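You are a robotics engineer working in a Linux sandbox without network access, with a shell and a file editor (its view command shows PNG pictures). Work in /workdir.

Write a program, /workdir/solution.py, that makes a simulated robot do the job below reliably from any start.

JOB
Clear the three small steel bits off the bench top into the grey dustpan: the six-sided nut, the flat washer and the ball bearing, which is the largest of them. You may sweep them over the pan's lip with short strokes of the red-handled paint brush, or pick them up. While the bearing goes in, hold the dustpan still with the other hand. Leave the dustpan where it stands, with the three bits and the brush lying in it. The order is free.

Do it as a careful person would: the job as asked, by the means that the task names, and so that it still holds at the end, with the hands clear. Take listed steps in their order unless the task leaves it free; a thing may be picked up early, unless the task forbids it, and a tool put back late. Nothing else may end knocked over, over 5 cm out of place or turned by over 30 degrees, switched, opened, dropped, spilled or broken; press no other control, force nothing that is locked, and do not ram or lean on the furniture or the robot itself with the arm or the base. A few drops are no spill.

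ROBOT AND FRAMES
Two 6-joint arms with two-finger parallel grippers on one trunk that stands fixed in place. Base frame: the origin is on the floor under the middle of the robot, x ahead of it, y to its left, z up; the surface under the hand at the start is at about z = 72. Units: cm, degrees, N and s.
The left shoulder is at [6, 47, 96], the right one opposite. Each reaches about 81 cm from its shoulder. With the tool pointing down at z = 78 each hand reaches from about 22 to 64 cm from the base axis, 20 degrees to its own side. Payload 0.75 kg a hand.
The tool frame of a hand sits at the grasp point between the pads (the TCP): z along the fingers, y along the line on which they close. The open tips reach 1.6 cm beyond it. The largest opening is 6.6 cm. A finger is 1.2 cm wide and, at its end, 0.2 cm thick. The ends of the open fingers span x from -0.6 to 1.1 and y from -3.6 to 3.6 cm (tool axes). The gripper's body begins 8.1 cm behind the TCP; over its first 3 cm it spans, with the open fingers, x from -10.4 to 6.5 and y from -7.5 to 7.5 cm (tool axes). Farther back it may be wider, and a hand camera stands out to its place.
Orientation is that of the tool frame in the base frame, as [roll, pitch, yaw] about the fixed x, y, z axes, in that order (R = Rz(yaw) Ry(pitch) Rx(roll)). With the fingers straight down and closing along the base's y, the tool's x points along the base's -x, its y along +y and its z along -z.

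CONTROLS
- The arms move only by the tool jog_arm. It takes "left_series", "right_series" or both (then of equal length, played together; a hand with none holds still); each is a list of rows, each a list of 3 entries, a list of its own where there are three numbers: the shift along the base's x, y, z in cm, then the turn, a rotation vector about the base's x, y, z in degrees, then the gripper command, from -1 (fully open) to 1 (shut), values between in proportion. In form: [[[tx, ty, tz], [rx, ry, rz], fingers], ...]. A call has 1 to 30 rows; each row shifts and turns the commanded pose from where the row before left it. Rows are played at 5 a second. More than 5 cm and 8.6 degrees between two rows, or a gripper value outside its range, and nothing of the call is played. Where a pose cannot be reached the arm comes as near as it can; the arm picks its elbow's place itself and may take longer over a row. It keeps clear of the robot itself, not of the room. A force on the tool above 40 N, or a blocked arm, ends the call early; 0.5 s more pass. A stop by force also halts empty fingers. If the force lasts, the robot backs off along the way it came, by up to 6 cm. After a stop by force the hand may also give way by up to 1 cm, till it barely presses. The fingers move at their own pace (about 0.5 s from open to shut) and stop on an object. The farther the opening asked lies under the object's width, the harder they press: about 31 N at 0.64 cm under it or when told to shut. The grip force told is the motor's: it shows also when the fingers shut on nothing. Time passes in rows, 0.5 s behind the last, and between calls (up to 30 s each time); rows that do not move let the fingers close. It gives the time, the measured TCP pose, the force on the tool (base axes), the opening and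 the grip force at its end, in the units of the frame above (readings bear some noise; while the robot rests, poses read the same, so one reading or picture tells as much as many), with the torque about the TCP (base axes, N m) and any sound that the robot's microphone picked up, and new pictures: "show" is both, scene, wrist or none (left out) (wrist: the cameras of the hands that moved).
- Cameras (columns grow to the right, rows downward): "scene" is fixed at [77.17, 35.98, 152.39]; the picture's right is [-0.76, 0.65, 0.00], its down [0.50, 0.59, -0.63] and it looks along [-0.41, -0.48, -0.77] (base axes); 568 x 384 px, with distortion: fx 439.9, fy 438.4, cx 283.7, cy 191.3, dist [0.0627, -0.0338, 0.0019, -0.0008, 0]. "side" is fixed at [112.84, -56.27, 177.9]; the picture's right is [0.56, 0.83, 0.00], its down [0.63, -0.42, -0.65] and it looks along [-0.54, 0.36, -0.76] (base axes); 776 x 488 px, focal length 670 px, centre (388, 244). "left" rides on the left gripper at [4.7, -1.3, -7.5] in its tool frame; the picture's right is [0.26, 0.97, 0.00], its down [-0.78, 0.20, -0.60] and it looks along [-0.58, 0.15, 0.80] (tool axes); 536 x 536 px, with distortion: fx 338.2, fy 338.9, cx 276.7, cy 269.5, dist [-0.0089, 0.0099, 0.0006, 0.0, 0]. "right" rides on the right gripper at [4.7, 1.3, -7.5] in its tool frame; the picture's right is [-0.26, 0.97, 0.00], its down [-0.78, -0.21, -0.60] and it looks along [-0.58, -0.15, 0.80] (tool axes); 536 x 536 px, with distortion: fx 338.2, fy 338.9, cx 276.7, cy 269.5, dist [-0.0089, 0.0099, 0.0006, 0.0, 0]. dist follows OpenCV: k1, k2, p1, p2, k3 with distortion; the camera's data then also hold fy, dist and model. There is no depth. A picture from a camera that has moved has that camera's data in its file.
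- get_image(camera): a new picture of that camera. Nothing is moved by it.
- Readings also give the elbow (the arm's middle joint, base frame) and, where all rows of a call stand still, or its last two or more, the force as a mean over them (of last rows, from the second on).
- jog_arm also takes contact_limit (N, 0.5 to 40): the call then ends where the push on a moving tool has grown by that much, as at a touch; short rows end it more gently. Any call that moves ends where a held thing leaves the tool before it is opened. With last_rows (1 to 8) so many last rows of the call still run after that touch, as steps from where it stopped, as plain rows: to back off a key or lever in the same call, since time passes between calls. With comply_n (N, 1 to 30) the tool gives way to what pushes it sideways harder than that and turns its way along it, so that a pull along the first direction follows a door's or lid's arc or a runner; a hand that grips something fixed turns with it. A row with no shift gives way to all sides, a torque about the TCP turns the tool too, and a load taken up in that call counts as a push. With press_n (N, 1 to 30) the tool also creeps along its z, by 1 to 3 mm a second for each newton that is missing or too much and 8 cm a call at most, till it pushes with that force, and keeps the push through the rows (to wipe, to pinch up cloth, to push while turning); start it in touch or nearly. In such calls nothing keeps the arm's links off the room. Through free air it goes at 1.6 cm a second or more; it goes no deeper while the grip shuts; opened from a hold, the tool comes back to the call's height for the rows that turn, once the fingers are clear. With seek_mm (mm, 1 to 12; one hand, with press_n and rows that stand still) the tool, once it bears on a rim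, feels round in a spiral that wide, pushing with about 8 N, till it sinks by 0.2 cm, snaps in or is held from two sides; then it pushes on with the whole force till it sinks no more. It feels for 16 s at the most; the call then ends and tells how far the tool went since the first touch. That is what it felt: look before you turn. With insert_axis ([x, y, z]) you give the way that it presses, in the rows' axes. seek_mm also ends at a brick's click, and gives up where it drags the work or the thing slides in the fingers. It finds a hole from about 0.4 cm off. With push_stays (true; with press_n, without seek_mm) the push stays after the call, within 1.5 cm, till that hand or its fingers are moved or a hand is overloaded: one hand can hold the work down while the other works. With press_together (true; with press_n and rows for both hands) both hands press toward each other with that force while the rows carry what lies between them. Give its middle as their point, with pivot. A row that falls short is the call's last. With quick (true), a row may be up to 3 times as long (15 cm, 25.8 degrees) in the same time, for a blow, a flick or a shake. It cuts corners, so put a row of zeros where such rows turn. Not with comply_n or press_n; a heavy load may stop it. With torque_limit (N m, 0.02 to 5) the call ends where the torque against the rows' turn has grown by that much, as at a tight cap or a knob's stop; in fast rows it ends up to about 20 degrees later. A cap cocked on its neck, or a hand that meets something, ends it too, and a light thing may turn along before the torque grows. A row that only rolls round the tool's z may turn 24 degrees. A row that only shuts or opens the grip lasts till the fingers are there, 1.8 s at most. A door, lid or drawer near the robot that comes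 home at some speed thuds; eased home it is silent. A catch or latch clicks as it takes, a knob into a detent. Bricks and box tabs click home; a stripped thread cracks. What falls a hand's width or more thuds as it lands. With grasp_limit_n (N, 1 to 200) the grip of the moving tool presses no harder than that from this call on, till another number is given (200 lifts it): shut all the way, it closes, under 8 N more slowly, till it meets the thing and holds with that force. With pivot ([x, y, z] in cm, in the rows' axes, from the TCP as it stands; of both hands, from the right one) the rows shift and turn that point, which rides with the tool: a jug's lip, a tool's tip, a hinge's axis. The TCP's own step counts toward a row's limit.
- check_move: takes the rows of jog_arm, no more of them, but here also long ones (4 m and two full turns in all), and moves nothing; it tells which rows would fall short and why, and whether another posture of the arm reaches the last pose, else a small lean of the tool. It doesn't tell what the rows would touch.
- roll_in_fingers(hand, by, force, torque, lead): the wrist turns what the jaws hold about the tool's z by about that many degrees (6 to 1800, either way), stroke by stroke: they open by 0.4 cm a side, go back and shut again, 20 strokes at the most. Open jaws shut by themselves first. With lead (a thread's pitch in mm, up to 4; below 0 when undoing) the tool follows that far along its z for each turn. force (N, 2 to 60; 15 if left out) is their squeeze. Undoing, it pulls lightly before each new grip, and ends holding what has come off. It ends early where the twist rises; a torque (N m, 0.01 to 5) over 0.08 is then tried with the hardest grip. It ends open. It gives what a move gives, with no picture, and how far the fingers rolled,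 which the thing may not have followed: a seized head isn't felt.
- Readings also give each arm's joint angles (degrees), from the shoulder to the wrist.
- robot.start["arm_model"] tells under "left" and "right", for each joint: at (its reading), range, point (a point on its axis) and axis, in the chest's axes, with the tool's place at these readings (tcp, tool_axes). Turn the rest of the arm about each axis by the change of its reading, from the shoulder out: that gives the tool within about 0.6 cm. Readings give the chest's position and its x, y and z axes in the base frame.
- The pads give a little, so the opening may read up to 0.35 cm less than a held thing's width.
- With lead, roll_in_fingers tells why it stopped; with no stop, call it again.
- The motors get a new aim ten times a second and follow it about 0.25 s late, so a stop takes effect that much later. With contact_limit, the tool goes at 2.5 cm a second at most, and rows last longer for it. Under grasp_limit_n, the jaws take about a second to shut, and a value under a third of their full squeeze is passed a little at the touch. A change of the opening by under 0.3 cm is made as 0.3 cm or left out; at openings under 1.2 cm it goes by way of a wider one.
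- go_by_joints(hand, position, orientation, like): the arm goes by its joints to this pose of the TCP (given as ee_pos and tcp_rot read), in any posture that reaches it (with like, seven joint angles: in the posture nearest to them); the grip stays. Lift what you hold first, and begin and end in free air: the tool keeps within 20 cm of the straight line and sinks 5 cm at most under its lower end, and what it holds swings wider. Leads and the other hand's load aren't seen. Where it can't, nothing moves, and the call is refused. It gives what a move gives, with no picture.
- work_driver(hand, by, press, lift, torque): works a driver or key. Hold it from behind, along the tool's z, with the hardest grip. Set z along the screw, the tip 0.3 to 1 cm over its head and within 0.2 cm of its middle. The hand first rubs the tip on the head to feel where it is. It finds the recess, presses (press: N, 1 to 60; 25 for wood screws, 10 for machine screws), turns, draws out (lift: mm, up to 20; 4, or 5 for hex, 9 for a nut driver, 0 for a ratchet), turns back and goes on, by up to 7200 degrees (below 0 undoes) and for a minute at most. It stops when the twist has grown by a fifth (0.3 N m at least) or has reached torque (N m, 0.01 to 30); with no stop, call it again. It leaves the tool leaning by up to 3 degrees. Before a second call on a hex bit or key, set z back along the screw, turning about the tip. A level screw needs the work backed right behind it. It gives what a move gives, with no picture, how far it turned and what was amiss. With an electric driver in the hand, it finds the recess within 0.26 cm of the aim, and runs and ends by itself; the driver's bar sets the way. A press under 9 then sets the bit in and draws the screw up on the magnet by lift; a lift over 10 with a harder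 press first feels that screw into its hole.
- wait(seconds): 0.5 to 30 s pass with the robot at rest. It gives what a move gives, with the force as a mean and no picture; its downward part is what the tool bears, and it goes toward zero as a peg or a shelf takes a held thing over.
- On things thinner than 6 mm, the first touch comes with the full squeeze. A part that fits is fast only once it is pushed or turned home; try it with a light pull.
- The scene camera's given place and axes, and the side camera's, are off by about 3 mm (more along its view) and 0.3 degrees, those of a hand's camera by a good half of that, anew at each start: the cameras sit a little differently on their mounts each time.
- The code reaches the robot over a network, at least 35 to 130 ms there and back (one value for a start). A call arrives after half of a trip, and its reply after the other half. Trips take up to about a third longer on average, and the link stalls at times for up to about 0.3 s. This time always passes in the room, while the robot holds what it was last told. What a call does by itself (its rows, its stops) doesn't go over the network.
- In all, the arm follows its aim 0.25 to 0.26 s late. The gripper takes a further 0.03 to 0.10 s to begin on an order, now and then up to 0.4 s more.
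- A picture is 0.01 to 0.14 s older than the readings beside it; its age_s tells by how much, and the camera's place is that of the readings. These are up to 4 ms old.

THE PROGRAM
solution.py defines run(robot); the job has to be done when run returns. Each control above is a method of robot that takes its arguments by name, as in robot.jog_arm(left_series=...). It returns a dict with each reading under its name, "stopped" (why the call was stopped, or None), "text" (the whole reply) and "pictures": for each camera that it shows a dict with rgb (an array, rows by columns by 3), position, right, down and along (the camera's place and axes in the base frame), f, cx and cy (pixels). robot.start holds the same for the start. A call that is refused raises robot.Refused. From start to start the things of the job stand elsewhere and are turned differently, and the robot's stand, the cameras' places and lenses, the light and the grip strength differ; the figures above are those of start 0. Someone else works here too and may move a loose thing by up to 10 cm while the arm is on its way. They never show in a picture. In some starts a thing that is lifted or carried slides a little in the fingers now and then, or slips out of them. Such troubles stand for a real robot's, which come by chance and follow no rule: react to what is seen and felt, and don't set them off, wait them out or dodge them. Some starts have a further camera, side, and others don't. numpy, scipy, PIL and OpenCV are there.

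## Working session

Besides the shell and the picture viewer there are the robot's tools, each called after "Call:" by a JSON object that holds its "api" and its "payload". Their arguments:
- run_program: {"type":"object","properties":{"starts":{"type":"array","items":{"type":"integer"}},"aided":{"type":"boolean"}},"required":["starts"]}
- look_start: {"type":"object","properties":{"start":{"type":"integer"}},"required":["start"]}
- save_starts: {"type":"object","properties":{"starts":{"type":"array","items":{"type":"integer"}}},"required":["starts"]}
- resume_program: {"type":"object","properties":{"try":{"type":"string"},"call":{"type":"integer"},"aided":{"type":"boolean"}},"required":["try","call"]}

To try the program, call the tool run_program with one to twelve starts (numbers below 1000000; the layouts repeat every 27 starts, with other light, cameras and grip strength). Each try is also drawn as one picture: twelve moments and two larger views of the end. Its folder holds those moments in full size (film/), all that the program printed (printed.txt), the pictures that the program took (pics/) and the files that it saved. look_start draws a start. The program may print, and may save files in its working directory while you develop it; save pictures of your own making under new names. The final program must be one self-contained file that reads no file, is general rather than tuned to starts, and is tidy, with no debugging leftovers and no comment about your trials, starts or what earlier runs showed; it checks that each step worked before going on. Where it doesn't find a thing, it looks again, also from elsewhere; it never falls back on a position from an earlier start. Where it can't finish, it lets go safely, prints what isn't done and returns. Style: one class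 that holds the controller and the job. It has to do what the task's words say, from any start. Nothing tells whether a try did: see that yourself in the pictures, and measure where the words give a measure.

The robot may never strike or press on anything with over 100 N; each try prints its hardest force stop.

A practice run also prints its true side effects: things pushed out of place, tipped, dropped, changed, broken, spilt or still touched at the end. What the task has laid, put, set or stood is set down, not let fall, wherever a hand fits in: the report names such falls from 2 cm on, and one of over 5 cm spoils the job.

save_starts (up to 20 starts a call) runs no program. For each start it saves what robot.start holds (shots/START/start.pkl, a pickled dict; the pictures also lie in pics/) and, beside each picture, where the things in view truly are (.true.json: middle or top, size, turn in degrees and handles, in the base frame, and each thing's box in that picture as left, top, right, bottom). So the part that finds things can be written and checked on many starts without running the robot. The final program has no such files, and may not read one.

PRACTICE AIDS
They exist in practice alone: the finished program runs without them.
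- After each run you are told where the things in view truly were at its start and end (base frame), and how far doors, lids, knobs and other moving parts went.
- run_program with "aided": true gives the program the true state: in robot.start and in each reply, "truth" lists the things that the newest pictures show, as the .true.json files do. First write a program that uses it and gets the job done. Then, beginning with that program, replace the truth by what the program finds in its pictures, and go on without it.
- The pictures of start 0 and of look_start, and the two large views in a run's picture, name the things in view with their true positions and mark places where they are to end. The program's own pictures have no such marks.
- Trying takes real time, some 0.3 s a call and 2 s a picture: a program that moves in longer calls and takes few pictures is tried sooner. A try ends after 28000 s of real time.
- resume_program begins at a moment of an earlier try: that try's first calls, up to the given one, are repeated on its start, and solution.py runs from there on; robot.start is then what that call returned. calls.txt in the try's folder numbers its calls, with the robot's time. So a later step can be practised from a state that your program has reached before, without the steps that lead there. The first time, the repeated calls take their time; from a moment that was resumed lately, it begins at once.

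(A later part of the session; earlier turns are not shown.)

```bash
cd /workdir && cat src/a_head.py src/b_vision.py
```

```text
"""Clears the nut, the washer and the ball bearing into the dustpan and lays the brush in with them.

Lengths are in cm and angles in radians, unless they are marked as degrees. A thing's pose is
(x, y, yaw) on the bench; a hand's pose is a position and a rotation matrix.
"""
from types import SimpleNamespace

import cv2
import numpy as np
from scipy.optimize import least_squares
from scipy.spatial import cKDTree
from scipy.spatial.transform import Rotation

BENCH = 72.0
UP = np.array([0.0, 0.0, 1.0])
DOWN = np.diag([-1.0, 1.0, -1.0])

# The map of the bench top, on which pictures are compared.
CELL = 0.2
MAP = np.stack(np.meshgrid(np.arange(14, 90, CELL), np.arange(-62, 62, CELL), [BENCH], indexing="ij"), -1)[:, :, 0]

# The gripper, in tool axes: the middle of the fingertips' end and of their grip, and the largest opening.
TIP, PINCH = np.array([0.36, 0.0, 1.6]), np.array([0.36, 0.0, 0.8])
OPEN = 6.6

# The dustpan, in its own axes: x runs from the handle to the lip, heights count from the bench.
PAN_BACK, PAN_TEETH, PAN_FLOOR_END, PAN_LIP, PAN_SIDE, PAN_FLOOR = -4.3, -3.1, 12.5, 17.15, 12.1, 0.35
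WALL_X, WALL_TOP = (PAN_BACK, 1.5, PAN_LIP), (5.2, 5.2, 0.7)
HANDLE_X, HANDLE_TOP, HANDLE_HALF = (-17.15, PAN_BACK), (6.4, 5.3), 1.15

# The brush, in its own axes: x runs from the handle's end to the bristles.
BRUSH_X = (-11.1, -10.3, -8.5, -6.0, -3.5, -2.0, 0.0, 1.6, 11.0)
BRUSH_HALF = (0.3, 1.2, 1.55, 1.35, 1.05, 1.3, 2.1, 2.4, 2.6)
BRUSH_RED_END, BRUSH_THICK = 1.6, 1.7

# The bits: outer radius, radius of the hole, height.
BITS = {"bearing": (1.75, 0.76, 1.1), "washer": (1.2, 0.53, 0.25), "nut": (0.87, 0.43, 0.8)}

THINGS = ("bearing", "brush", "washer", "nut")


# ---------------------------------------------------------------- geometry

def turn(axis, angle):
    """Rotation matrices about the axis 0, 1 or 2, for any array of angles."""
    angle = np.asarray(angle, float)
    i, j = (axis + 1) % 3, (axis + 2) % 3
    out = np.zeros(angle.shape + (3, 3))
    out[..., axis, axis] = 1
    out[..., i, i] = out[..., j, j] = np.cos(angle)
    out[..., j, i] = np.sin(angle)
    out[..., i, j] = -np.sin(angle)
    return out


def matrix(rotvec):
    return Rotation.from_rotvec(rotvec).as_matrix()


def rotvec(rot):
    return Rotation.from_matrix(rot).as_rotvec()


def inverse(rot):
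    return np.swapaxes(rot, -1, -2)


def wrap(angle):
    return (angle + np.pi) % (2 * np.pi) - np.pi


def length(vectors):
    return np.linalg.norm(vectors, axis=-1)


def grid(*axes):
    """All combinations of the axes' values, one a row."""
    return np.stack(np.meshgrid(*axes, indexing="ij"), -1).reshape(-1, len(axes)).astype(float)


def to_base(poses, points):
    """Points (n, 3) of a thing that lies at poses (..., 3), in the base frame: (..., n, 3)."""
    poses = np.asarray(poses, float)
    origin = poses * [1, 1, 0] + BENCH * UP
    return np.asarray(points, float) @ inverse(turn(2, poses[..., 2])) + origin[..., None, :]


def to_thing(pose, points):
    """Points of the base frame in the axes of a thing that lies at the pose."""
    return (points - [pose[0], pose[1], BENCH]) @ turn(2, pose[2])


def carried(pose, before, after):
    """Where a thing at the pose gets to when what it lies on moves from one pose to another."""
    place = to_base(after, to_thing(before, to_base(pose, np.zeros((1, 3)))))[0]
    return np.r_[place[:2], pose[2] + after[2] - before[2]]


def outline(lines, spacing):
    """Points along straight lines, and the lines' direction at each."""
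    points, ways = [], []
    for a, b in np.asarray(lines, float):
        n = max(2, int(length(b - a) / spacing))
        points.append(a + (np.arange(n)[:, None] + 0.5) / n * (b - a))
        ways.append(np.tile((b - a) / length(b - a), (n, 1)))
    return np.vstack(points), np.vstack(ways)


def mirrored(lines):
    return np.concatenate([lines, np.asarray(lines) * [1, -1, 1]])


def climb(score, start, steps):
    """The best point of ever finer grids round the start, and its score; steps holds (step, count) pairs."""
    best, value = np.asarray(start, float), 0.0
    for step, count in steps:
        points = best + grid(*[np.arange(-count, count + 1) * s if s else [0] for s in step])
        values = score(points, step[0])
        best, value = points[values.argmax()], values.max()
    return best, value


# ---------------------------------------------------------------- pictures

def blur(image, sigma):
    return cv2.GaussianBlur(image, (0, 0), sigma)


def make_view(picture):
    """A picture with its camera; 'seen' marks the pixels that show the room and not the fingers."""
    rgb = np.asarray(picture["rgb"], np.float32)
    return SimpleNamespace(
        rgb=rgb, seen=np.ones(rgb.shape[:2], np.float32), fields={},
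        pos=np.array(picture["position"], float),
        axes=matrix(rotvec([picture["right"], picture["down"], picture["along"]])),
        focal=np.array([picture["f"], picture.get("fy", picture["f"])]),
        centre=np.array([picture["cx"], picture["cy"]]), dist=picture.get("dist", np.zeros(5)))


def shifted(view, about, error):
    """The view with its camera shifted by error[:3] and turned by error[3:] about a point."""
    rot = matrix(error[3:])
    moved = dict(pos=about + error[:3] + rot @ (view.pos - about), axes=view.axes @ rot.T)
    return SimpleNamespace(**{**vars(view), **moved})


def project(view, points):
    local = (points - view.pos) @ view.axes.T
    depth = np.maximum(local[..., 2], 0.01)
    x, y = local[..., 0] / depth, local[..., 1] / depth
    k1, k2, p1, p2 = view.dist[:4]
    r2 = np.minimum(x * x + y * y, 1.6)
    gain = 1 + k1 * r2 + k2 * r2 * r2
    u = x * gain + 2 * p1 * x * y + p2 * (r2 + 2 * x * x)
    v = y * gain + p1 * (r2 + 2 * y * y) + 2 * p2 * x * y
    return np.clip(np.stack([u, v], -1) * view.focal + view.centre, -9000, 9000).astype(np.float32)


def sample(image, pixels):
    """The image's values at pixels (k, n, 2); zero outside the picture."""
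    return cv2.remap(image, pixels, None, cv2.INTER_LINEAR)


def pixels_for(view, place, size):
    """How many pixels a size measures at a place on the bench."""
    return size * view.focal[0] / length(view.pos - [place[0], place[1], BENCH])


def top_view(view, places):
    """The picture redrawn on a square-celled grid of places, and which of them it shows."""
    pixels = project(view, places)
    seen = sample(view.seen, pixels)
    middle = np.median(places[seen > 0.5], 0) if seen.max() > 0.5 else view.pos
    fine = pixels_for(view, middle, length(places[1, 0] - places[0, 0]))
    smooth = blur(view.rgb, np.clip(0.45 * fine, 0.3, 6))
    top = cv2.remap(smooth, pixels, None, cv2.INTER_CUBIC, borderMode=cv2.BORDER_REPLICATE)
    return np.maximum(top, 0), (seen > 0.99).astype(np.float32)


def edge_tensor(image, sigma, softness):
    """Edges of brightness and of colour: their strength (below 1) along twice their angle, as two channels."""
    smooth = blur(np.log(image + 8), sigma)
    gx, gy = (cv2.Sobel(smooth, -1, i, 1 - i) * sigma / 8 for i in (1, 0))
    gx, gy = (g + 1.5 * (g - g.mean(2, keepdims=True)) for g in (gx, gy))
    tensor = np.stack([(gx * gx - gy * gy).sum(2), (2 * gx * gy).sum(2)], -1)
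    size = np.sqrt(length(tensor))[..., None]
    return tensor / ((size + softness) * size + 1e-9)


def field(view, kind, sigma):
    """The picture's edges, or how red it is (-1 to 1), smoothed over about sigma pixels."""
    sigma = float(2 ** (np.round(2 * np.log2(np.clip(sigma, 0.7, 16))) / 2))
    if (kind, sigma) not in view.fields:
        if kind == "red":
            red, green, blue = np.moveaxis(np.log(blur(view.rgb, 0.6) + 8), 2, 0)
            value = blur(np.clip((red - green - np.abs(green - blue) - 0.27) / 0.13, -1, 1), sigma)
        elif sigma > 2:
            value = blur(field(view, kind, 2), np.sqrt(sigma ** 2 - 4)) * np.sqrt(sigma / 2)
        else:
            value = edge_tensor(view.rgb, sigma, 0.08)
        view.fields[kind, sigma] = value.astype(np.float32)
    return view.fields[kind, sigma]


def edge_match(view, points, ways, sigma):
    """How well an edge runs along its way at each point (k, n, 3), and whether the point is seen."""
    pixels = project(view, points)
    dx, dy = np.moveaxis(project(view, points + 0.05 * ways) - pixels, -1, 0)
    found = sample(field(view, "edge", sigma), pixels)
    match = (found[..., 0] * (dy * dy - dx * dx) - found[..., 1] * 2 * dx * dy) / (dx * dx + dy * dy + 1e-9)
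    return match, sample(view.seen, pixels)


def seen_mean(parts, least):
    """The mean of (values, seen) pairs over their seen points, of which a share of 'least' is expected."""
    total = sum((values * seen).sum(-1) for values, seen in parts)
    count = sum(seen.sum(-1) for _, seen in parts)
    return total / np.maximum(count, least * parts[0][1].shape[-1])


def edge_score(views, shape, poses, tolerance, least):
    """How well the outline of a thing at each of the poses lies on edges of the views."""
    points, ways = to_base(poses, shape[0]), shape[1] @ inverse(turn(2, poses[:, 2]))
    place = poses.mean(0)
    return seen_mean([edge_match(v, points, ways, pixels_for(v, place, tolerance)) for v in views], least)


def peaks(poses, values, count, apart):
    """The best poses that differ from each other in place or in turn, with their values."""
    values, found = values.copy(), []
    while len(found) < count and values.max(initial=0) > 0:
        best = poses[values.argmax()]
        found.append((best, values.max()))
        values[(length(poses[:, :2] - best[:2]) < apart) & (np.abs(wrap(poses[:, 2] - best[2])) < 0.7)] = 0
    return found


# ---------------------------------------------------------------- where a hand and its camera truly are

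FINGER_EDGES = outline(mirrored([
    [(0.84, OPEN / 2 + 0.14, 1.59), (1.37, OPEN / 2 + 1.23, -0.91)],
    [(0.84, OPEN / 2, 1.59), (-0.11, OPEN / 2, 1.59)],
    [(-0.11, OPEN / 2, 1.59), (-0.67, OPEN / 2, -1.41)]]), 0.08)


def mount_offset(view, pos, rot):
    """How far the camera sits from its given place, in tool axes, by the outline of the open fingers."""
    points, ways = FINGER_EDGES

    def score(offsets, step):
        shown = pos + (points - offsets[:, None]) @ rot.T
        return edge_match(view, shown, ways @ rot.T, 2.8 if step > 0.1 else 1)[0].mean(1)

    return climb(score, np.zeros(3), [((0.12,) * 3, 7), ((0.05,) * 3, 3), ((0.02,) * 3, 2)])


def hide_fingers(view, pos, rot, width):
    for side in (-1, 1):
        corners = [(0.36 + x * (0.55 + 0.22 * back), side * (width / 2 + y), 1.68 - back)
                   for back in (0, 7) for x in (-1, 1) for y in (-0.07, 0.25 + 0.48 * back)]
        corners += [(x, side * (width / 2 + y), -6.6) for x in (-3.2, 2.0) for y in (-0.2, 3.5)]
        pixels = project(view, pos + np.array(corners) @ rot.T)
        cv2.fillConvexPoly(view.seen, cv2.convexHull(pixels.astype(np.int32)), 0)


def hide_balls(view, balls):
    for ball in balls:
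        depth = (ball[:3] - view.pos) @ view.axes[2]
        if depth > 2 * ball[3]:
            column, row = project(view, ball[:3])
            cv2.circle(view.seen, (int(column), int(row)), int(ball[3] * view.focal[0] / depth) + 2, 0, -1)


def without_holes(view, pan):
    """The view without the parts of the dustpan that look like holes: the comb on its back wall and its handle's end."""
    teeth = grid([(PAN_BACK + PAN_TEETH) / 2], np.arange(-PAN_SIDE, PAN_SIDE, 0.5), [WALL_TOP[0] - 0.2], [0.8])
    balls = np.vstack([teeth, (HANDLE_X[0] + 1.3, 0, HANDLE_TOP[0] - 0.3, 1.7)])
    view = SimpleNamespace(**{**vars(view), "seen": view.seen.copy()})
    hide_balls(view, np.c_[to_base(pan, balls[:, :3]), balls[:, 3]])
    return view


def bench_texture(view):
    """The blotches of the bench top on the map, and the cells where the view shows them well."""
    top, seen = top_view(view, MAP)
    grey = np.log(top.mean(2) + 6)
    bold = (np.abs(blur(grey, 1) - blur(grey, 4)) > 0.17) | (top.min(2) > 245) | (seen == 0)
    good = cv2.erode((~bold).astype(np.float32), np.ones((7, 7)))
    good *= length(MAP - view.pos) < 2.6 * (view.pos[2] - BENCH)

    def mean(image, sigma):
        return blur(image * good, sigma) / (blur(good, sigma) + 1e-3)

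    texture = (mean(grey, 1) - mean(grey, 6)) * good
    return np.clip(texture / (np.sqrt(mean(texture ** 2, 12)) + 0.012), -2.5, 2.5), good


def match_patches(own, known, half, search, thin):
    """Patches of one bench texture that show in another: their places in both, and their likeness."""
    (texture, good), (other, other_good) = ([a[::thin, ::thin] for a in pair] for pair in (own, known))
    size, rim = (2 * half + 1,) * 2, half + search
    usable = (cv2.blur(good, size) * cv2.blur(other_good, size) > 0.7)[half:-half, half:-half]
    stride = max(3, int(np.sqrt(usable.sum() / 250)))
    other = np.pad(other, search)
    found = []
    for i, j in np.argwhere(usable[::stride, ::stride]) * stride:
        window = other[i:i + 2 * rim + 1, j:j + 2 * rim + 1]
        like = cv2.matchTemplate(window, texture[i:i + size[0], j:j + size[0]], cv2.TM_CCORR_NORMED)
        _, best, _, (b, a) = cv2.minMaxLoc(like)
        if best > 0.35 and 0 < min(a, b) and max(a, b) < 2 * search:
            lines = like[a - 1:a + 2, b], like[a, b - 1:b + 2]
            fine = [0.5 * (p - r) / min(p + r - 2 * q, -1e-6) for p, q, r in lines]
            place = MAP[(i + half) * thin, (j + half) * thin, :2]
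            found.append([*place, *(place + CELL * thin * (np.add([a, b], fine) - search)), best])
    found = np.reshape(found, (-1, 5))
    return found[:, :2].copy(), found[:, 2:4].copy(), found[:, 4]


def register(view, about, known, error):
    """The error of the view's camera that lays its bench texture on the known one; None if that is unsure."""
    expected = error
    for half, search, thin in ((9, 18, 2), (14, 6, 1), (12, 3, 1)):
        guess = shifted(view, about, error)
        own, there, weight = match_patches(bench_texture(guess), known, half, search, thin)
        if len(own) < 20:
            return None
        rays = (np.c_[own, np.full(len(own), BENCH)] - guess.pos) @ guess.axes.T

        def misses(x):
            camera = shifted(view, about, x)
            ways = rays @ camera.axes
            return camera.pos[:2] + ways[:, :2] * (BENCH - camera.pos[2]) / ways[:, 2:] - there

        def residuals(x):
            return np.r_[(misses(x) * weight[:, None]).ravel() / 0.08, (x - expected) / np.repeat([0.6, 0.05], 3)]

        if thin > 1:
            agree = cv2.estimateAffine2D(own, there, ransacReprojThreshold=0.7)[1]
            weight = weight * agree.ravel()
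            error = least_squares(residuals, error).x
        error = least_squares(residuals, error, loss="cauchy").x
    fits = length(misses(error)) < 0.3
    spread = np.linalg.eigvalsh(np.cov(own[fits].T))[0] ** 0.5 if fits.sum() > 30 else 0
    sure = fits.mean() > 0.45 and spread > 2.0 and length(error[:3]) < 4 and length(error[3:]) < 0.2
    return error if sure else None


# ---------------------------------------------------------------- the dustpan

PAN_EDGES = outline(mirrored([
    [(PAN_FLOOR_END, 0, PAN_FLOOR), (PAN_FLOOR_END, PAN_SIDE, PAN_FLOOR)],
    [(PAN_LIP, 0, 0.05), (PAN_LIP, PAN_SIDE, 0.05)],
    [(PAN_BACK - 0.1, 1.5, WALL_TOP[0]), (PAN_BACK - 0.1, PAN_SIDE, WALL_TOP[0])],
    [(PAN_BACK, PAN_SIDE + 0.1, WALL_TOP[0]), (WALL_X[1], PAN_SIDE + 0.1, WALL_TOP[1])],
    [(WALL_X[1], PAN_SIDE + 0.1, WALL_TOP[1]), (PAN_LIP, PAN_SIDE + 0.1, WALL_TOP[2])],
    [(-15.5, HANDLE_HALF, 5.5), (-5.5, HANDLE_HALF, 4.5)]]), 0.7)


def fit_pan(views, pose):
    """The dustpan's pose next to a rough one, and how well its edges match (0 to 1)."""
    def score(poses, step):
        return edge_score(views, PAN_EDGES, poses, 0.7 * step, 0.35)

    return climb(score, pose, [((0.5, 0.5, 0.035), 3), ((0.2, 0.2, 0.014), 2), ((0.08, 0.08, 0.005), 3)])


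def find_pan(views, near, radius):
    """The dustpan's pose anywhere within a radius of a place, and how well its edges match (0 to 1)."""
    levels, thin, half = np.array([0.3, 2.0, 3.6, 5.1]), 3, 37
    maps = []
    for level in levels:
        tops = [top_view(view, MAP + level * UP) for view in views]
        edges = sum(edge_tensor(top, 1, 0.08) * seen[..., None] for top, seen in tops)
        edges /= np.maximum(sum(seen for _, seen in tops), 1)[..., None]
        maps.append(np.pad(blur(edges, 2.5)[::thin, ::thin], ((half, half), (half, half), (0, 0))))
    places = MAP[::thin, ::thin]
    rows, columns = places.shape[:2]
    poses, values = [], []
    for yaw in np.radians(np.arange(-180, 180, 5)):
        total = np.where(length(places[..., :2] - near[:2]) < radius, 0, -np.inf)
        for point, way in zip(*(part[::2] @ turn(2, yaw).T for part in PAN_EDGES)):
            i, j = np.round(point[:2] / (CELL * thin)).astype(int) + half
            edges = maps[np.abs(levels - point[2]).argmin()][i:i + rows, j:j + columns]
            total += edges[..., 0] * (way[0] ** 2 - way[1] ** 2) - edges[..., 1] * 2 * way[0] * way[1]
        poses.append([*places.reshape(-1, 3)[total.argmax(), :2], yaw])
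        values.append(total.max())
    fits = [fit_pan(views, pose) for pose, _ in peaks(np.array(poses), np.array(values), 4, 4)]
    return max(fits, key=lambda fit: fit[1], default=(None, 0))


# ---------------------------------------------------------------- the brush

def brush_band(inset):
    """Points round the brush's red handle, at half its height, moved in by the inset."""
    x = np.linspace(-10.3, BRUSH_RED_END - 0.6, 14)
    y = np.interp(x, BRUSH_X, BRUSH_HALF) - inset
    ends = [(BRUSH_X[0] + inset, 0)] * 2 + [(BRUSH_RED_END - 1.5 * inset, y) for y in (-1.4, -0.5, 0.5, 1.4)]
    flat = np.vstack([np.c_[x, y], np.c_[x, -y], ends])
    return np.c_[flat, np.full(len(flat), BRUSH_THICK / 2)]


def brush_score(views, poses, level, tolerance):
    """How well the views show red just inside the handle's outline and none outside it, for each pose."""
    inside, parts = to_base(poses, brush_band(1.5 * tolerance) + level * UP), []
    for view in views:
        pixel = length(inside.mean((0, 1)) - view.pos) / view.focal[0]
        outside = to_base(poses, brush_band(-2.2 * tolerance - 2.5 * pixel) + level * UP)
        pixels = project(view, np.concatenate([inside, outside], 1))
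        red = sample(field(view, "red", tolerance / pixel), pixels)
        parts.append((red * np.repeat([1, -1], inside.shape[1]), sample(view.seen, pixels)))
    return seen_mean(parts, 0.45)


def fit_brush(views, pose, level):
    """The pose of the brush next to a rough one, at a level above the bench, and its match (0 to 1)."""
    def score(poses, step):
        return brush_score(views, poses, level, max(step, 0.18))

    return climb(score, pose, [((0.4, 0.4, 0.06), 4), ((0.15, 0.15, 0.025), 3), ((0.05, 0.05, 0.008), 3)])


def find_brush(views):
    """The likeliest poses of the brush with their matches, the best first."""
    places = MAP[::4, ::4] + BRUSH_THICK / 2 * UP
    red = np.max([sample(field(v, "red", 1) * v.seen, project(v, places)) for v in views], 0) > 0.3
    if not red.any():
        return []
    poses = np.array([(x + reach * np.cos(yaw), y + reach * np.sin(yaw), yaw) for x, y, _ in places[red]
                      for yaw in np.radians(np.arange(-180, 180, 10)) for reach in (0, 8)])
    values = np.concatenate([brush_score(views, part, 0, 0.4) for part in np.array_split(poses, len(poses) // 4000 + 1)])
    return sorted((fit_brush(views, pose, 0) for pose, _ in peaks(poses, values, 4, 4)), key=lambda fit: -fit[1])


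def brush_droop(view, pos, rot, grasp):
    """How far the brush has tipped between the fingers, about the tool's y, by the outline of its red handle."""
    x = np.linspace(BRUSH_X[0] + 0.9, BRUSH_RED_END - 0.7, 20)
    y = np.maximum(np.interp(x, BRUSH_X, BRUSH_HALF) - BRUSH_THICK / 2, 0)
    balls = np.vstack([np.c_[x, side * y, np.full(len(x), BRUSH_THICK / 2)] for side in (-1, 0, 1)])
    angles = np.radians(np.arange(-80, 81, 4))
    centres = pos - view.pos + tipped(balls, grasp, angles) @ rot.T
    pixels = grid(*(np.arange(4, size, 8) for size in view.seen.shape[::-1]))
    rays = np.c_[(pixels - view.centre) / view.focal, np.ones(len(pixels))] @ view.axes
    rays /= length(rays)[:, None]
    red = sample(field(view, "red", 1) * view.seen, pixels[None].astype(np.float32))[0]
    covered = [(each @ rays.T > np.sqrt(np.maximum(length(each) ** 2 - BRUSH_THICK ** 2 / 4, 0))[:, None]).any(0)
               for each in centres]
    return angles[np.argmax(covered @ red)]


# ---------------------------------------------------------------- the bits

def ring_scores(view, name, places):
    """How much each of a grid of places looks like the middle of the bit's underside, and where that shows."""
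    outer, hole, height = BITS[name]
    cell = length(places[1, 0] - places[0, 0])
    top, seen = top_view(view, places + height * UP)
    tensor = edge_tensor(top, 0.9, 0.04) * seen[..., None]
    half = int((outer + 1) / cell)
    row, column = np.mgrid[-half:half + 1, -half:half + 1] * cell
    radius, angle = np.hypot(row, column), 2 * np.arctan2(row, column)

    def ring(size):
        weight = np.exp(-0.5 * ((radius - size) / max(0.6 * cell, 0.04)) ** 2)
        weight /= weight.sum()
        parts = [cv2.filter2D(tensor[..., i], -1, weight * wave(angle)) for i, wave in enumerate((np.cos, np.sin))]
        return np.maximum(sum(parts), 0) / np.maximum(cv2.filter2D(seen, -1, weight), 0.7)

    # Round a bit there are no further rings, and steel has little colour.
    beyond = np.maximum(ring(outer + 0.5), ring(outer + 0.8))
    colour = blur(np.log((top.max(2) + 25) / (top.min(2) + 25)), 0.6 * outer / cell)
    doubt = np.maximum(beyond - 0.15, 0) + np.maximum(colour - 0.4, 0)
    return (ring(outer) ** 2 * ring(hole)) ** (1 / 3) - doubt, seen


def find_bits(views, places):
    """For each bit, its likeliest poses on a grid of places with their matches, the best first."""
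    middle = places.mean((0, 1))
    weights = np.array([pixels_for(view, middle, 1) for view in views]) ** 0.5
    scores = {}
    for name in BITS:
        total = count = 0
        for view, weight in zip(views, weights):
            score, seen = ring_scores(view, name, places)
            total, count = total + weight * score * seen, count + weight * seen
        scores[name] = total / np.maximum(count, min(weights.sum(), 1.5 * weights.mean()))
    reach = np.ones((2 * int(0.7 / length(places[1, 0] - places[0, 0])) + 1,) * 2)
    best = cv2.dilate(np.max(list(scores.values()), 0), reach)
    found = {}
    for name, score in scores.items():
        tops = (score >= best) & (score > 0.25)
        found[name] = peaks(places[tops] * [1, 1, 0], score[tops], 4, 2)
    return found
```

```bash
cd /workdir && cat src/c_arm.py && sed -n 1,330p src/d_job.py
```

```text
# ---------------------------------------------------------------- the arms

UPPER_ARM, FOREARM, WRIST_TO_TCP = 30.6, 30.0, 20.0

# For waist, shoulder, elbow and the three wrist joints: their range, and half of what they stick by.
JOINT_LOW = np.radians([-170, -80, 6, -170, 5, -171])
JOINT_HIGH = np.radians([170, 81, 160, 170, 125, 171])
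JOINT_PLAY = np.radians([0.1, 0.7, 0.3, 0.1, 0.12, 0.12])
JOINT_FINE = np.radians([0.08, 0.08, 0.12, 0.25, 0.25, 0.5])

# The straighter the elbow, the larger the force that the joints' friction reads as, till it stops the arm.
EASY_BEND, LEAST_BEND = np.radians([45, 26])


def joints_for(shoulder, pos, rot, least_bend=0.0):
    """The joint angles for poses; toward a pose out of reach the arm is stretched to the least bend."""
    x, y, z = np.moveaxis(pos - WRIST_TO_TCP * rot[..., 2] - shoulder, -1, 0)
    cosine = (x * x + y * y + z * z - UPPER_ARM ** 2 - FOREARM ** 2) / (2 * UPPER_ARM * FOREARM)
    waist, bend = np.arctan2(y, x), np.arccos(np.clip(cosine, -1, np.cos(least_bend)))
    lean = np.arctan2(np.hypot(x, y), z) - np.arctan2(FOREARM * np.sin(bend), UPPER_ARM + FOREARM * np.cos(bend))
    m = inverse(turn(2, waist) @ turn(1, lean + bend)) @ rot
    wrist = (np.arctan2(m[..., 1, 2], m[..., 0, 2]), np.arccos(np.clip(m[..., 2, 2], -1, 1)),
             np.arctan2(m[..., 2, 1], -m[..., 2, 0]))
    return np.stack([waist, lean, bend, *wrist], -1)


def chain(shoulder, joints):
    """The elbow, the wrist, the TCP and the tool's rotation at the joint angles."""
    q = np.moveaxis(joints, -1, 0)
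    upper = turn(2, q[0]) @ turn(1, q[1])
    fore = upper @ turn(1, q[2])
    rot = fore @ turn(2, q[3]) @ turn(1, q[4]) @ turn(2, q[5])
    elbow = shoulder + UPPER_ARM * upper[..., 2]
    wrist = elbow + FOREARM * fore[..., 2]
    return elbow, wrist, wrist + WRIST_TO_TCP * rot[..., 2], rot


def posture_cost(joints):
    """How awkward postures are; infinite for those that leave no room to correct the pose."""
    _, lean, bend, swivel, pitch, roll = np.moveaxis(np.degrees(joints), -1, 0)
    cost = (np.maximum(lean - 62, 0) / 6) ** 2 + (np.maximum(lean - 78, 0) / 0.6) ** 2
    cost += (np.maximum(45 - bend, 0) / 12) ** 2 + (np.maximum(32 - bend, 0) / 2) ** 2 + (roll / 130) ** 2
    fits = (lean < 80.3) & (bend > np.degrees(LEAST_BEND) + 0.5) & (bend < 150) & (pitch > 18) & (pitch < 118)
    return np.where(fits & (np.abs(swivel) < 75) & (np.abs(roll) < 160), cost, np.inf)


def raised(pos, rot, height):
    """The place from which the tool comes down to a pose along its own axis."""
    return pos + height * rot[:, 2] / rot[2, 2]


# ---------------------------------------------------------------- shapes and grasps

# Balls (x, y, z, radius) in tool axes that fill the gripper's body: rail, camera, housing and wrist.
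BODY = np.array([(x, y, -9.6, 2.0) for x in (-1.4, 1.4) for y in (-6, -2, 2, 6)]
                + [(4.5, y, -8.8, 2.3) for y in (-1.3, 1.3)] + [(-8.6, y, -12.4, 2.3) for y in (-2, 2)]
                + [(-4.5, 0, -13, 3.0), (0, 0, -14.5, 4.0), (0, 0, -WRIST_TO_TCP, 4.5)])
FINGER = np.array([(TIP[0] + x, 0.22 * back, TIP[2] - back, 0.15 + 0.22 * back)
                   for back in (0.3, 1.2, 2.4, 4.0, 6.2) for x in (-0.35, 0.35)])
OPENS = np.outer(np.repeat([0.5, -0.5, 0], [len(FINGER), len(FINGER), len(BODY)]), [0, 1, 0, 0])
FINGER_FACE = np.array([TIP + (across * (0.47 + 0.2 * back), 0, -back)
                        for back in np.arange(0, 2.5, 0.04) for across in np.linspace(-1, 1, 9)])
ROBOT_FRONT = grid([17.6], np.arange(-60, 60), np.arange(78, 84.5))
TILTS = np.radians(np.arange(-40, 41, 5))


def gripper_balls(opening):
    """The balls that fill the fingers and the body, for any array of openings."""
    return np.vstack([FINGER, FINGER * [1, -1, 1, 1], BODY]) + np.multiply.outer(opening, OPENS)


def hull(name):
    """Points on and in a thing, in its own axes."""
    if name == "pan":
        rim = [(PAN_BACK, 0, WALL_TOP[0])] + [(x, PAN_SIDE, top) for x, top in zip(WALL_X, WALL_TOP)]
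        tops = [*zip(rim, rim[1:]), [(PAN_TEETH, y, WALL_TOP[0]) for y in (0, PAN_SIDE - 2)]]
        lines = [np.multiply(top, (1, 1, share)) for top in tops for share in np.arange(1.03, 0, -0.16)]
        lines += [[(x, y, top - under) for x, top in zip(HANDLE_X, HANDLE_TOP)]
                  for y in (0.4, HANDLE_HALF) for under in (0, 1.7)]
        return outline(mirrored(lines), 0.6)[0]
    if name == "brush":
        x = np.linspace(BRUSH_X[0], BRUSH_X[-1], 28)
        return np.vstack([np.c_[x, side * np.interp(x, BRUSH_X, BRUSH_HALF), np.full(len(x), z)]
                          for side, z in ((-1, 0.2), (-1, BRUSH_THICK), (0, 0.2), (1, BRUSH_THICK), (1, 0.2))])
    outer, _, height = BITS[name]
    return np.array([(share * outer * np.cos(a), share * outer * np.sin(a), z)
                     for a in np.arange(10) * np.pi / 5 for share, z in ((1, 0.1), (1, height), (0.4, 0.1))])


def grasps_for(name):
    """Tool poses in a thing's axes, with the thing's width there and a cost.

    The table tells where the fingertips go (x, y, z, yaw), the width, and how much worse than the best place it is.
    With no width, the fingertips don't grip but press down.
    """
    if name == "pan":
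        handle = [(x, 0, np.interp(x, HANDLE_X, HANDLE_TOP) - 2.7, 0, 2 * HANDLE_HALF, 0) for x in (-14.5, -12, -9.5)]
        sides = [(x, y, np.interp(x, (1, 8), (2.9, PAN_FLOOR)), 0, 0.2, max(6, 2 * x - 12))
                 for x in (-1.5, 1, 3.5, 5.5, 8.5, 11, 13) for y in (-PAN_SIDE, PAN_SIDE)]
        back = [((PAN_BACK + PAN_TEETH) / 2, y, WALL_TOP[0] - 2, np.pi / 2, PAN_TEETH - PAN_BACK, 10)
                for y in (-8.5, -6.5, 6.5, 8.5)]
        floor = [(PAN_FLOOR_END, y, PAN_FLOOR, yaw, 0, 25) for y in (-8, 8) for yaw in np.arange(4) * np.pi / 4]
        table, yaws, depth = handle + sides + back + floor, (0, np.pi), 2.2
    elif name == "brush":
        table = [(-3.5, 0, 0, 0, 2.3, 0), (3.4, 0, 0, 0, 5.0, 3), (-8.2, 0, 0, 0, 3.1, 8)]
        yaws, depth = (0, np.pi), BRUSH_THICK
    else:
        table, yaws, depth = [(0, 0, 0, 0, 2 * BITS[name][0], 0)], (0,), 0.8 * BITS[name][2]
    index, yaw, tilt = grid(range(len(table)), yaws, TILTS).T
    table = np.array(table, float)[index.astype(int)]
    rot = turn(2, yaw + table[:, 3]) @ turn(1, tilt) @ DOWN
    face = FINGER_FACE @ inverse(rot)
    lowest = face[..., 2].min(1)
    grips = face[..., 2:] < lowest[:, None, None] + depth
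    middle = (face * grips).sum(1) / grips.sum(1)
    # Leaning is awkward, and more so toward the camera, which then sees the bench at a flat angle.
    cost = table[:, 5] + (np.degrees(tilt) / 13) ** 2 + 9 * np.maximum(-rot[:, 2, 0], 0)
    return SimpleNamespace(pos=table[:, :3] - np.c_[middle[:, :2], lowest], rot=rot, width=table[:, 4], cost=cost)


def tipped(points, grasp, angles):
    """Points of a held thing in tool axes, for each angle by which it may have tipped between the fingers."""
    return ((points - grasp.pos) @ grasp.rot - PINCH) @ inverse(turn(1, angles)) + PINCH


def one_of(grasps, index):
    return SimpleNamespace(**{key: values[index] for key, values in vars(grasps).items()})


def gaps(pos, rot, balls, obstacles):
    """For each pose of the tool, how far the balls that ride with it stay from the obstacles and the bench."""
    centres, radii = pos[:, None] + balls[..., :3] @ inverse(rot), balls[..., 3]
    free = obstacles.query(centres, distance_upper_bound=7.5)[0] - radii
    headroom = np.where(radii >= BODY[:, 3].min(), centres[..., 2] - radii - BENCH - 1.2, np.inf)
    return np.minimum(free, headroom).min(1, initial=3.0)


def crowding(gap):
    return np.where(gap > 0.3, (np.maximum(2.0 - gap, 0) / 0.5) ** 2, np.inf)


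def pan_margin(points, front):
    """How far points, in the dustpan's axes, lie inside its walls and behind a line across it."""
    x, y = points[..., 0], points[..., 1]
    return np.minimum(np.minimum(x - PAN_BACK, front - x), PAN_SIDE - np.abs(y)).min(-1)


# ---------------------------------------------------------------- the job

HOVER = 11.5
PICK_SPARE, PUT_SPARE, HOLD_SPARE = 2.2, 1.2, 3.8

# The middle and the radius of the part of the bench at which both hands can work.
BOTH_REACH = ((40, 0), 36)

# Where the left hand looks from (x, y, yaw in degrees); the right hand mirrors it.
INWARD = [(32, 30, -85)]
ALL_ROUND = [(36, 36, 40), (44, 30, 0), (42, 14, -10), (34, 10, -60), (36, 14, -130), (36, 34, -150)]

# The match that a thing needs where it is expected, and the match that it needs anywhere else.
LIKELY = {"pan": 0.3, "brush": 0.6, **dict.fromkeys(BITS, 0.45)}
CLEAR = {"pan": 0.38, "brush": 0.72, **dict.fromkeys(BITS, 0.53)}


class Job:
    """Picks the things up one by one and sets them down in the dustpan.

    Everything is measured in the frame of the scene camera. A hand's camera finds its own place in
    that frame from the blotches of the bench top, which tells how far the arm's readings are off.
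    A step that doesn't work raises RuntimeError; the hands then let go, and the thing is tried anew.
    """

    def __init__(self, robot):
        self.robot = robot
        self.hands = [self.make_hand(name) for name in ("left", "right")]
        self.hands[0].other, self.hands[1].other = self.hands[::-1]
        self.fixed = {name: np.zeros(6) for name in robot.start["pictures"] if name not in ("left", "right")}
        self.textures = []
        self.flat = np.zeros(MAP.shape[:2], bool)
        self.pan = self.brush_goal = None
        self.places = dict.fromkeys(THINGS)
        self.misses = {name: [] for name in THINGS}
        self.failed = []

    def make_hand(self, name):
        start = self.robot.start
        hand = SimpleNamespace(
            name=name, shoulder=np.add(start["chest position"], start["arm_model"][name]["point"][1]),
            shift=np.zeros(3), twist=np.zeros(3), sag=np.zeros(6), opening=OPEN, holds=None,
            parked=False, target=None, grasp=None, source=None)
        self.read(hand, start)
        hand.aim = hand.joints
        hand.mount = mount_offset(make_view(start["pictures"][name]), hand.pos, hand.rot)[0]
        return hand

    # ------------------------------------------------------------ moving

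    def read(self, hand, reply):
        hand.pos = np.array(reply[hand.name + "_ee_pos"], float)
        hand.rot = Rotation.from_euler("xyz", reply[hand.name + "_tcp_rot"], degrees=True).as_matrix()
        hand.joints = joints_for(hand.shoulder, hand.pos, hand.rot)
        hand.width, hand.push = reply[hand.name + "_width"], reply[hand.name + "_wrist_force"][2]

    def waist(self, hand, pos):
        way = pos - hand.shoulder
        return turn(2, np.arctan2(way[..., 1], way[..., 0]))

    def skew(self, hand, pos):
        """The turn from the tool as it is read to the true one; it goes round with the waist."""
        return self.waist(hand, pos) @ matrix(hand.twist) @ inverse(self.waist(hand, pos))

    def pose_at(self, hand, joints):
        """The true pose of the tool at the joint angles."""
        pos, rot = chain(hand.shoulder, joints)[2:]
        return pos + hand.shift, self.skew(hand, pos) @ rot

    def pose(self, hand):
        return self.pose_at(hand, hand.joints)

    def joints_to(self, hand, pos, rot, least_bend=LEAST_BEND):
        """The joint angles that are read when the tool is truly at the pose."""
        pos = pos - hand.shift
        return joints_for(hand.shoulder, pos, inverse(self.skew(hand, pos)) @ rot, least_bend)

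    def joints_over(self, hand, pos, rot, top):
        """The joint angles for a place over a pose, drawn in so that an arm that is nearly straight gets no straighter."""
        return self.joints_to(hand, top, rot, min(self.joints_to(hand, pos, rot)[2], EASY_BEND))

    def jog(self, hand, aims):
        """Plays the aims, given as joint angles, and checks that the arm got through with what it holds."""
        aims = np.clip(aims, JOINT_LOW, JOINT_HIGH)
        pos, rot = chain(hand.shoulder, np.array([hand.aim, *aims]))[2:]
        rows = []
        for shift, spin in zip(np.diff(pos, axis=0), np.degrees(rotvec(rot[1:] @ inverse(rot[:-1])))):
            count = int(max(length(shift) / 4.9, length(spin) / 8.4)) + 1
            rows += [[list(shift / count), list(spin / count), 1 - 2 * hand.opening / OPEN]] * count
        for first in range(0, len(rows), 30):
            reply = self.robot.jog_arm(**{hand.name + "_series": rows[first:first + 30]})
            for each in self.hands:
                self.read(each, reply)
            hand.aim = aims[-1]
            if reply["stopped"] or "out of reach" in reply["text"]:
                hand.aim = hand.joints
                raise RuntimeError(f"the {hand.name} hand's move ended early ({reply['stopped'] or 'out of reach'})")
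        if hand.holds in THINGS and not self.feels(hand):
            raise RuntimeError(f"the {hand.holds} slipped out of the fingers")

    def feels(self, hand):
        """Whether the fingers stand as far apart as they should on what they hold."""
        least = 0.1 if hand.holds == "pan" else hand.grasp.width - 0.75
        return least < hand.width < hand.grasp.width + 0.45

    def follow(self, hand, path):
        """Moves along joint angles. Each joint is aimed beyond its goal by what it sags and sticks."""
        start, at, lag = hand.joints, hand.joints, hand.joints - hand.aim
        way, aims = np.zeros(6), []
        for joints in path:
            moves = np.abs(joints - at) > np.where(way, 0, JOINT_FINE)
            way = np.where(moves, np.sign(joints - at), way)
            at = np.where(moves, joints, at)
            aims.append(at - np.where(way, hand.sag - way * JOINT_PLAY, lag))
        hand.parked = False
        self.jog(hand, aims + aims[-1:])
        lag = hand.joints - hand.aim
        moved = (np.abs(hand.joints - start) > np.radians(0.05)) & (way != 0)
        hand.sag = np.where(moved, lag + way * JOINT_PLAY, np.clip(hand.sag, lag - JOINT_PLAY, lag + JOINT_PLAY))

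    def line(self, hand, start, end, step):
        """Joint angles along the straight way between two poses."""
        spin = rotvec(end[1] @ start[1].T)
        count = int(max(length(end[0] - start[0]) / step, length(spin) / 0.1)) + 1
        shares = np.arange(1, count + 1)[:, None] / count
        return self.joints_to(hand, start[0] + shares * (end[0] - start[0]), matrix(shares * spin) @ start[1])

    def arc(self, hand, start, end, step):
        """Joint angles that change evenly between two postures."""
        pos, rot = chain(hand.shoulder, np.linspace(start, end, 9))[2:]
        way, spin = length(np.diff(pos, axis=0)).max(), length(rotvec(rot[1:] @ inverse(rot[:-1]))).max()
        return np.linspace(start, end, int(8 * max(way / step, spin / 0.035 / step)) + 2)[1:]

    def glide(self, hand, pos, rot, within=0.2):
        """Goes straight to a pose and corrects till it is there."""
        for _ in range(4):
            self.follow(hand, self.line(hand, self.pose(hand), (pos, rot), 1.6))
            now = self.pose(hand)
            miss = max(length(now[0] - pos), 8 * length(rotvec(now[1] @ rot.T)))
            if miss < within:
                break
        if miss > within + 1:
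            raise RuntimeError(f"the {hand.name} hand doesn't get to its place")

    def travel(self, hand, pos, rot, height=HOVER):
        """Brings the empty hand to a height over a pose."""
        self.rise(hand)
        self.follow(hand, self.arc(hand, hand.joints, self.joints_over(hand, pos, rot, raised(pos, rot, height)), 3.6))

    def carry(self, hand, pos, rot):
        """Takes what the hand holds straight up and over a pose, just high enough however it may tip in the fingers."""
        load = tipped(hull(hand.holds), hand.grasp, np.linspace(-1.4, 1.4, 7)).reshape(-1, 3)
        balls = np.vstack([gripper_balls(hand.width), np.c_[load, np.zeros(len(load))]])
        now, obstacles = self.pose(hand), self.obstacles(hand, hand.holds)
        for height in np.arange(length(load - PINCH).max() + 1.5, 24):
            start = self.joints_over(hand, *now, now[0] + max(pos[2] + height - now[0][2], 0) * UP)
            end = self.joints_over(hand, pos, rot, pos + height * UP)
            if gaps(*self.pose_at(hand, np.linspace(start, end, 40)), balls, obstacles).min() > 1.4:
                break
        self.follow(hand, self.line(hand, now, self.pose_at(hand, start), 1.6))
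        self.follow(hand, self.arc(hand, start, end, 2.2))

    def touch(self, hand, pos, rot, press=0.1):
        """Steps down to a pose till the hand rests on something, and eases off. Gives its height above the pose."""
        self.glide(hand, pos + 1.6 * UP, rot)
        self.follow(hand, self.line(hand, self.pose(hand), (pos + 0.9 * UP, rot), 0.4))
        down = self.joints_to(hand, pos - 0.5 * UP, rot) - self.joints_to(hand, pos + 0.5 * UP, rot)
        heights, pushes = [], []
        for _ in range(24):
            heights.append(self.pose(hand)[0][2] - pos[2])
            pushes.append(hand.push)
            # Till the joints have broken loose, their friction feels like a touch.
            steps = 2 if heights[0] - heights[-1] > 0.25 else 5
            if len(heights) > steps and heights[-3] - heights[-1] < 0.16 and pushes[-1] > max(pushes[-3], 2) + 2.5:
                self.jog(hand, [hand.aim - (0.2 * steps - press) * down])
                return heights[-1]
            self.jog(hand, [hand.aim + 0.2 * down])
        raise RuntimeError(f"the {hand.name} hand feels nothing under it")

    def fingers(self, hand, opening):
        hand.opening = min(opening, OPEN)
        self.jog(hand, [hand.aim])

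    def rise(self, hand, height=HOVER):
        pos, rot = self.pose(hand)
        missing = BENCH + height - (pos + rot @ TIP)[2]
        if missing > 0.5:
            self.glide(hand, raised(pos, rot, missing), rot, within=1.0)

    def park(self, hand):
        if not hand.parked:
            self.travel(hand, np.array([33, 0.8 * hand.shoulder[1], BENCH]), DOWN, 25)
            hand.parked = True

    # ------------------------------------------------------------ seeing

    def arm_balls(self, hand):
        (pos, rot), balls = self.pose(hand), gripper_balls(hand.width)
        elbow, wrist = chain(hand.shoulder, hand.joints)[:2]
        links = np.vstack([np.linspace(hand.shoulder, elbow, 8), np.linspace(elbow, wrist, 8)])
        return np.vstack([np.c_[pos + balls[:, :3] @ rot.T, balls[:, 3]], np.c_[links, np.full(len(links), 4.0)]])

    def known(self):
        """The bench's texture as the mean of all views so far, and the cells where it is known."""
        level = 1 if self.pan is None else ~self.by_pan(MAP)
        texture, good = (sum(entry[i] for entry in self.textures) * level for i in (0, 1))
        return texture / np.maximum(good, 1), np.minimum(good, 1)

    def learn_bench(self, view):
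        """Adds a view to the bench's texture. Where views from two places agree, the top is bare and flat."""
        texture, good = bench_texture(view)
        for other, other_good, place in self.textures:
            if length(place - view.pos) > 20:
                self.flat |= (blur(texture * other, 6) > 0.25) & (good * other_good > 0)
        self.textures.append((texture, good, view.pos))

    def picture(self, camera):
        return self.robot.get_image(camera=camera)["pictures"][camera]

    def look_fixed(self, camera, picture=None):
        view = make_view(picture or self.picture(camera))
        for hand in self.hands:
            hide_balls(view, self.arm_balls(hand))
        about = MAP.mean((0, 1))
        if camera != "scene" and not self.fixed[camera].any():
            error = register(view, about, self.known(), self.fixed[camera])
            self.fixed[camera] = self.fixed[camera] if error is None else error
        return shifted(view, about, self.fixed[camera])

    def look(self, hand, picture=None):
        """A view of the hand's camera. From a high and empty hand it also tells how far the readings are off."""
        view = make_view(picture or self.picture(hand.name))
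        view.pos += hand.rot @ hand.mount
        hide_fingers(view, hand.pos, hand.rot, hand.width)
        hide_balls(view, self.arm_balls(hand.other))
        error = np.r_[hand.shift, self.waist(hand, hand.pos) @ hand.twist]
        found = register(view, hand.pos, self.known(), error) if hand.pos[2] > BENCH + 9 and not hand.holds else None
        if found is not None:
            error = found
            hand.shift, hand.twist = error[:3].copy(), error[3:] @ self.waist(hand, hand.pos)
        return shifted(view, hand.pos, error)

    def survey(self, pictures=None):
        """Views of all cameras, the scene camera's first."""
        views = []
        for camera in sorted(self.fixed):
            views.append(self.look_fixed(camera, pictures and pictures[camera]))
            self.learn_bench(views[-1])
        for hand in self.hands:
            views.append(self.look(hand, pictures and pictures[hand.name]))
            self.learn_bench(views[-1])
        return views

    def tour(self, stops):
        """Views of the bench from close by, each hand over its own half."""
        views = []
        for hand in self.hands:
            self.park(hand.other)
            side = np.sign(hand.shoulder[1])
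            for x, y, yaw in stops:
                self.travel(hand, np.array([x, side * y, BENCH]), turn(2, side * np.radians(yaw)) @ DOWN, 22)
                views.append(self.look(hand))
                self.learn_bench(views[-1])
            self.park(hand)
        return views

    def look_round(self, views=()):
        """Takes the hands out of the way and looks for everything, from more places if something is missing."""
        for hand in self.hands:
            self.park(hand)
        views = [*views, *self.survey()]
        if not self.search(views, guess=False):
            self.search(views + self.tour(ALL_ROUND), guess=True)

    def search(self, views, guess):
        """Takes the places at which things show clearly, or guesses the unknown ones. Tells if all are known."""
        self.follow_pan(views, LIKELY["pan"])
        if self.pan is None:
            return False
        places = self.ground(np.arange(16, 78, 0.1), np.arange(-50, 62, 0.1))
        found = {**find_bits([without_holes(view, self.pan) for view in views], places), "brush": find_brush(views)}
        for name, fits in found.items():
            known = self.places[name]
            if known is not None and any(length((pose - known)[:2]) < 3 and match > LIKELY[name] for pose, match in fits):
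                continue
            for pose, match in fits:
                reached = min(length(pose[:2] - hand.shoulder[:2]) for hand in self.hands) < 76
                fresh = all(length(pose[:2] - miss[:2]) > 1.5 for miss in self.misses[name][-3:])
                if reached and (match > CLEAR[name] or guess and fresh and known is None):
                    self.places[name] = pose
                    break
        return all(place is not None for place in self.places.values())

    def follow_pan(self, views, least):
        """Takes the dustpan's pose from the views if it matches that well. What lies in it has gone along."""
        pose, match = (None, 0) if self.pan is None else fit_pan(views, self.pan)
        if match < CLEAR["pan"]:
            found = find_pan(views, *(BOTH_REACH if self.pan is None else (self.pan, 20)))
            pose, match = found if found[1] > match + 0.12 else (pose, match)
        if match > least:
            for name in filter(self.lies_in_pan, THINGS):
                self.places[name] = carried(self.places[name], self.pan, pose)
            if self.brush_goal is not None:
                self.brush_goal = carried(self.brush_goal, self.pan, pose)
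            self.pan = pose

    def check_pan(self, view):
        """Makes sure, with a hand's view and the fixed cameras, that the dustpan stands about where it stood."""
        before = to_base(self.pan, PAN_EDGES[0])
        self.follow_pan([view, *map(self.look_fixed, self.fixed)], CLEAR["pan"])
        if length(to_base(self.pan, PAN_EDGES[0]) - before).max() > 2:
            raise RuntimeError("the dustpan has been moved")

    def spot(self, name, view, near, radius):
        """The thing's pose in a close view, within a radius of where it should be; None if it isn't there."""
        if name == "brush":
            starts = [near] + [pose for pose, _ in (find_brush([view]) if radius > 5 else [])]
            fits = sorted((fit_brush([view], pose, self.level(pose)) for pose in starts), key=lambda fit: -fit[1])
        else:
            steps = np.arange(-radius - 3, radius + 3, 0.06)
            found = find_bits([without_holes(view, self.pan)], self.ground(near[0] + steps, near[1] + steps))
            fits = found[name]
            if self.level(near) > 0:
                # On the dustpan's floor their shadows make the bits look alike.
                fits = fits + [fit for kind in BITS for fit in found[kind] if length(fit[0][:2] - near[:2]) < 1.5]
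        for pose, match in fits:
            off = length(pose[:2] - near[:2])
            # Steel stands out less against the dustpan's grey floor than against the bench.
```

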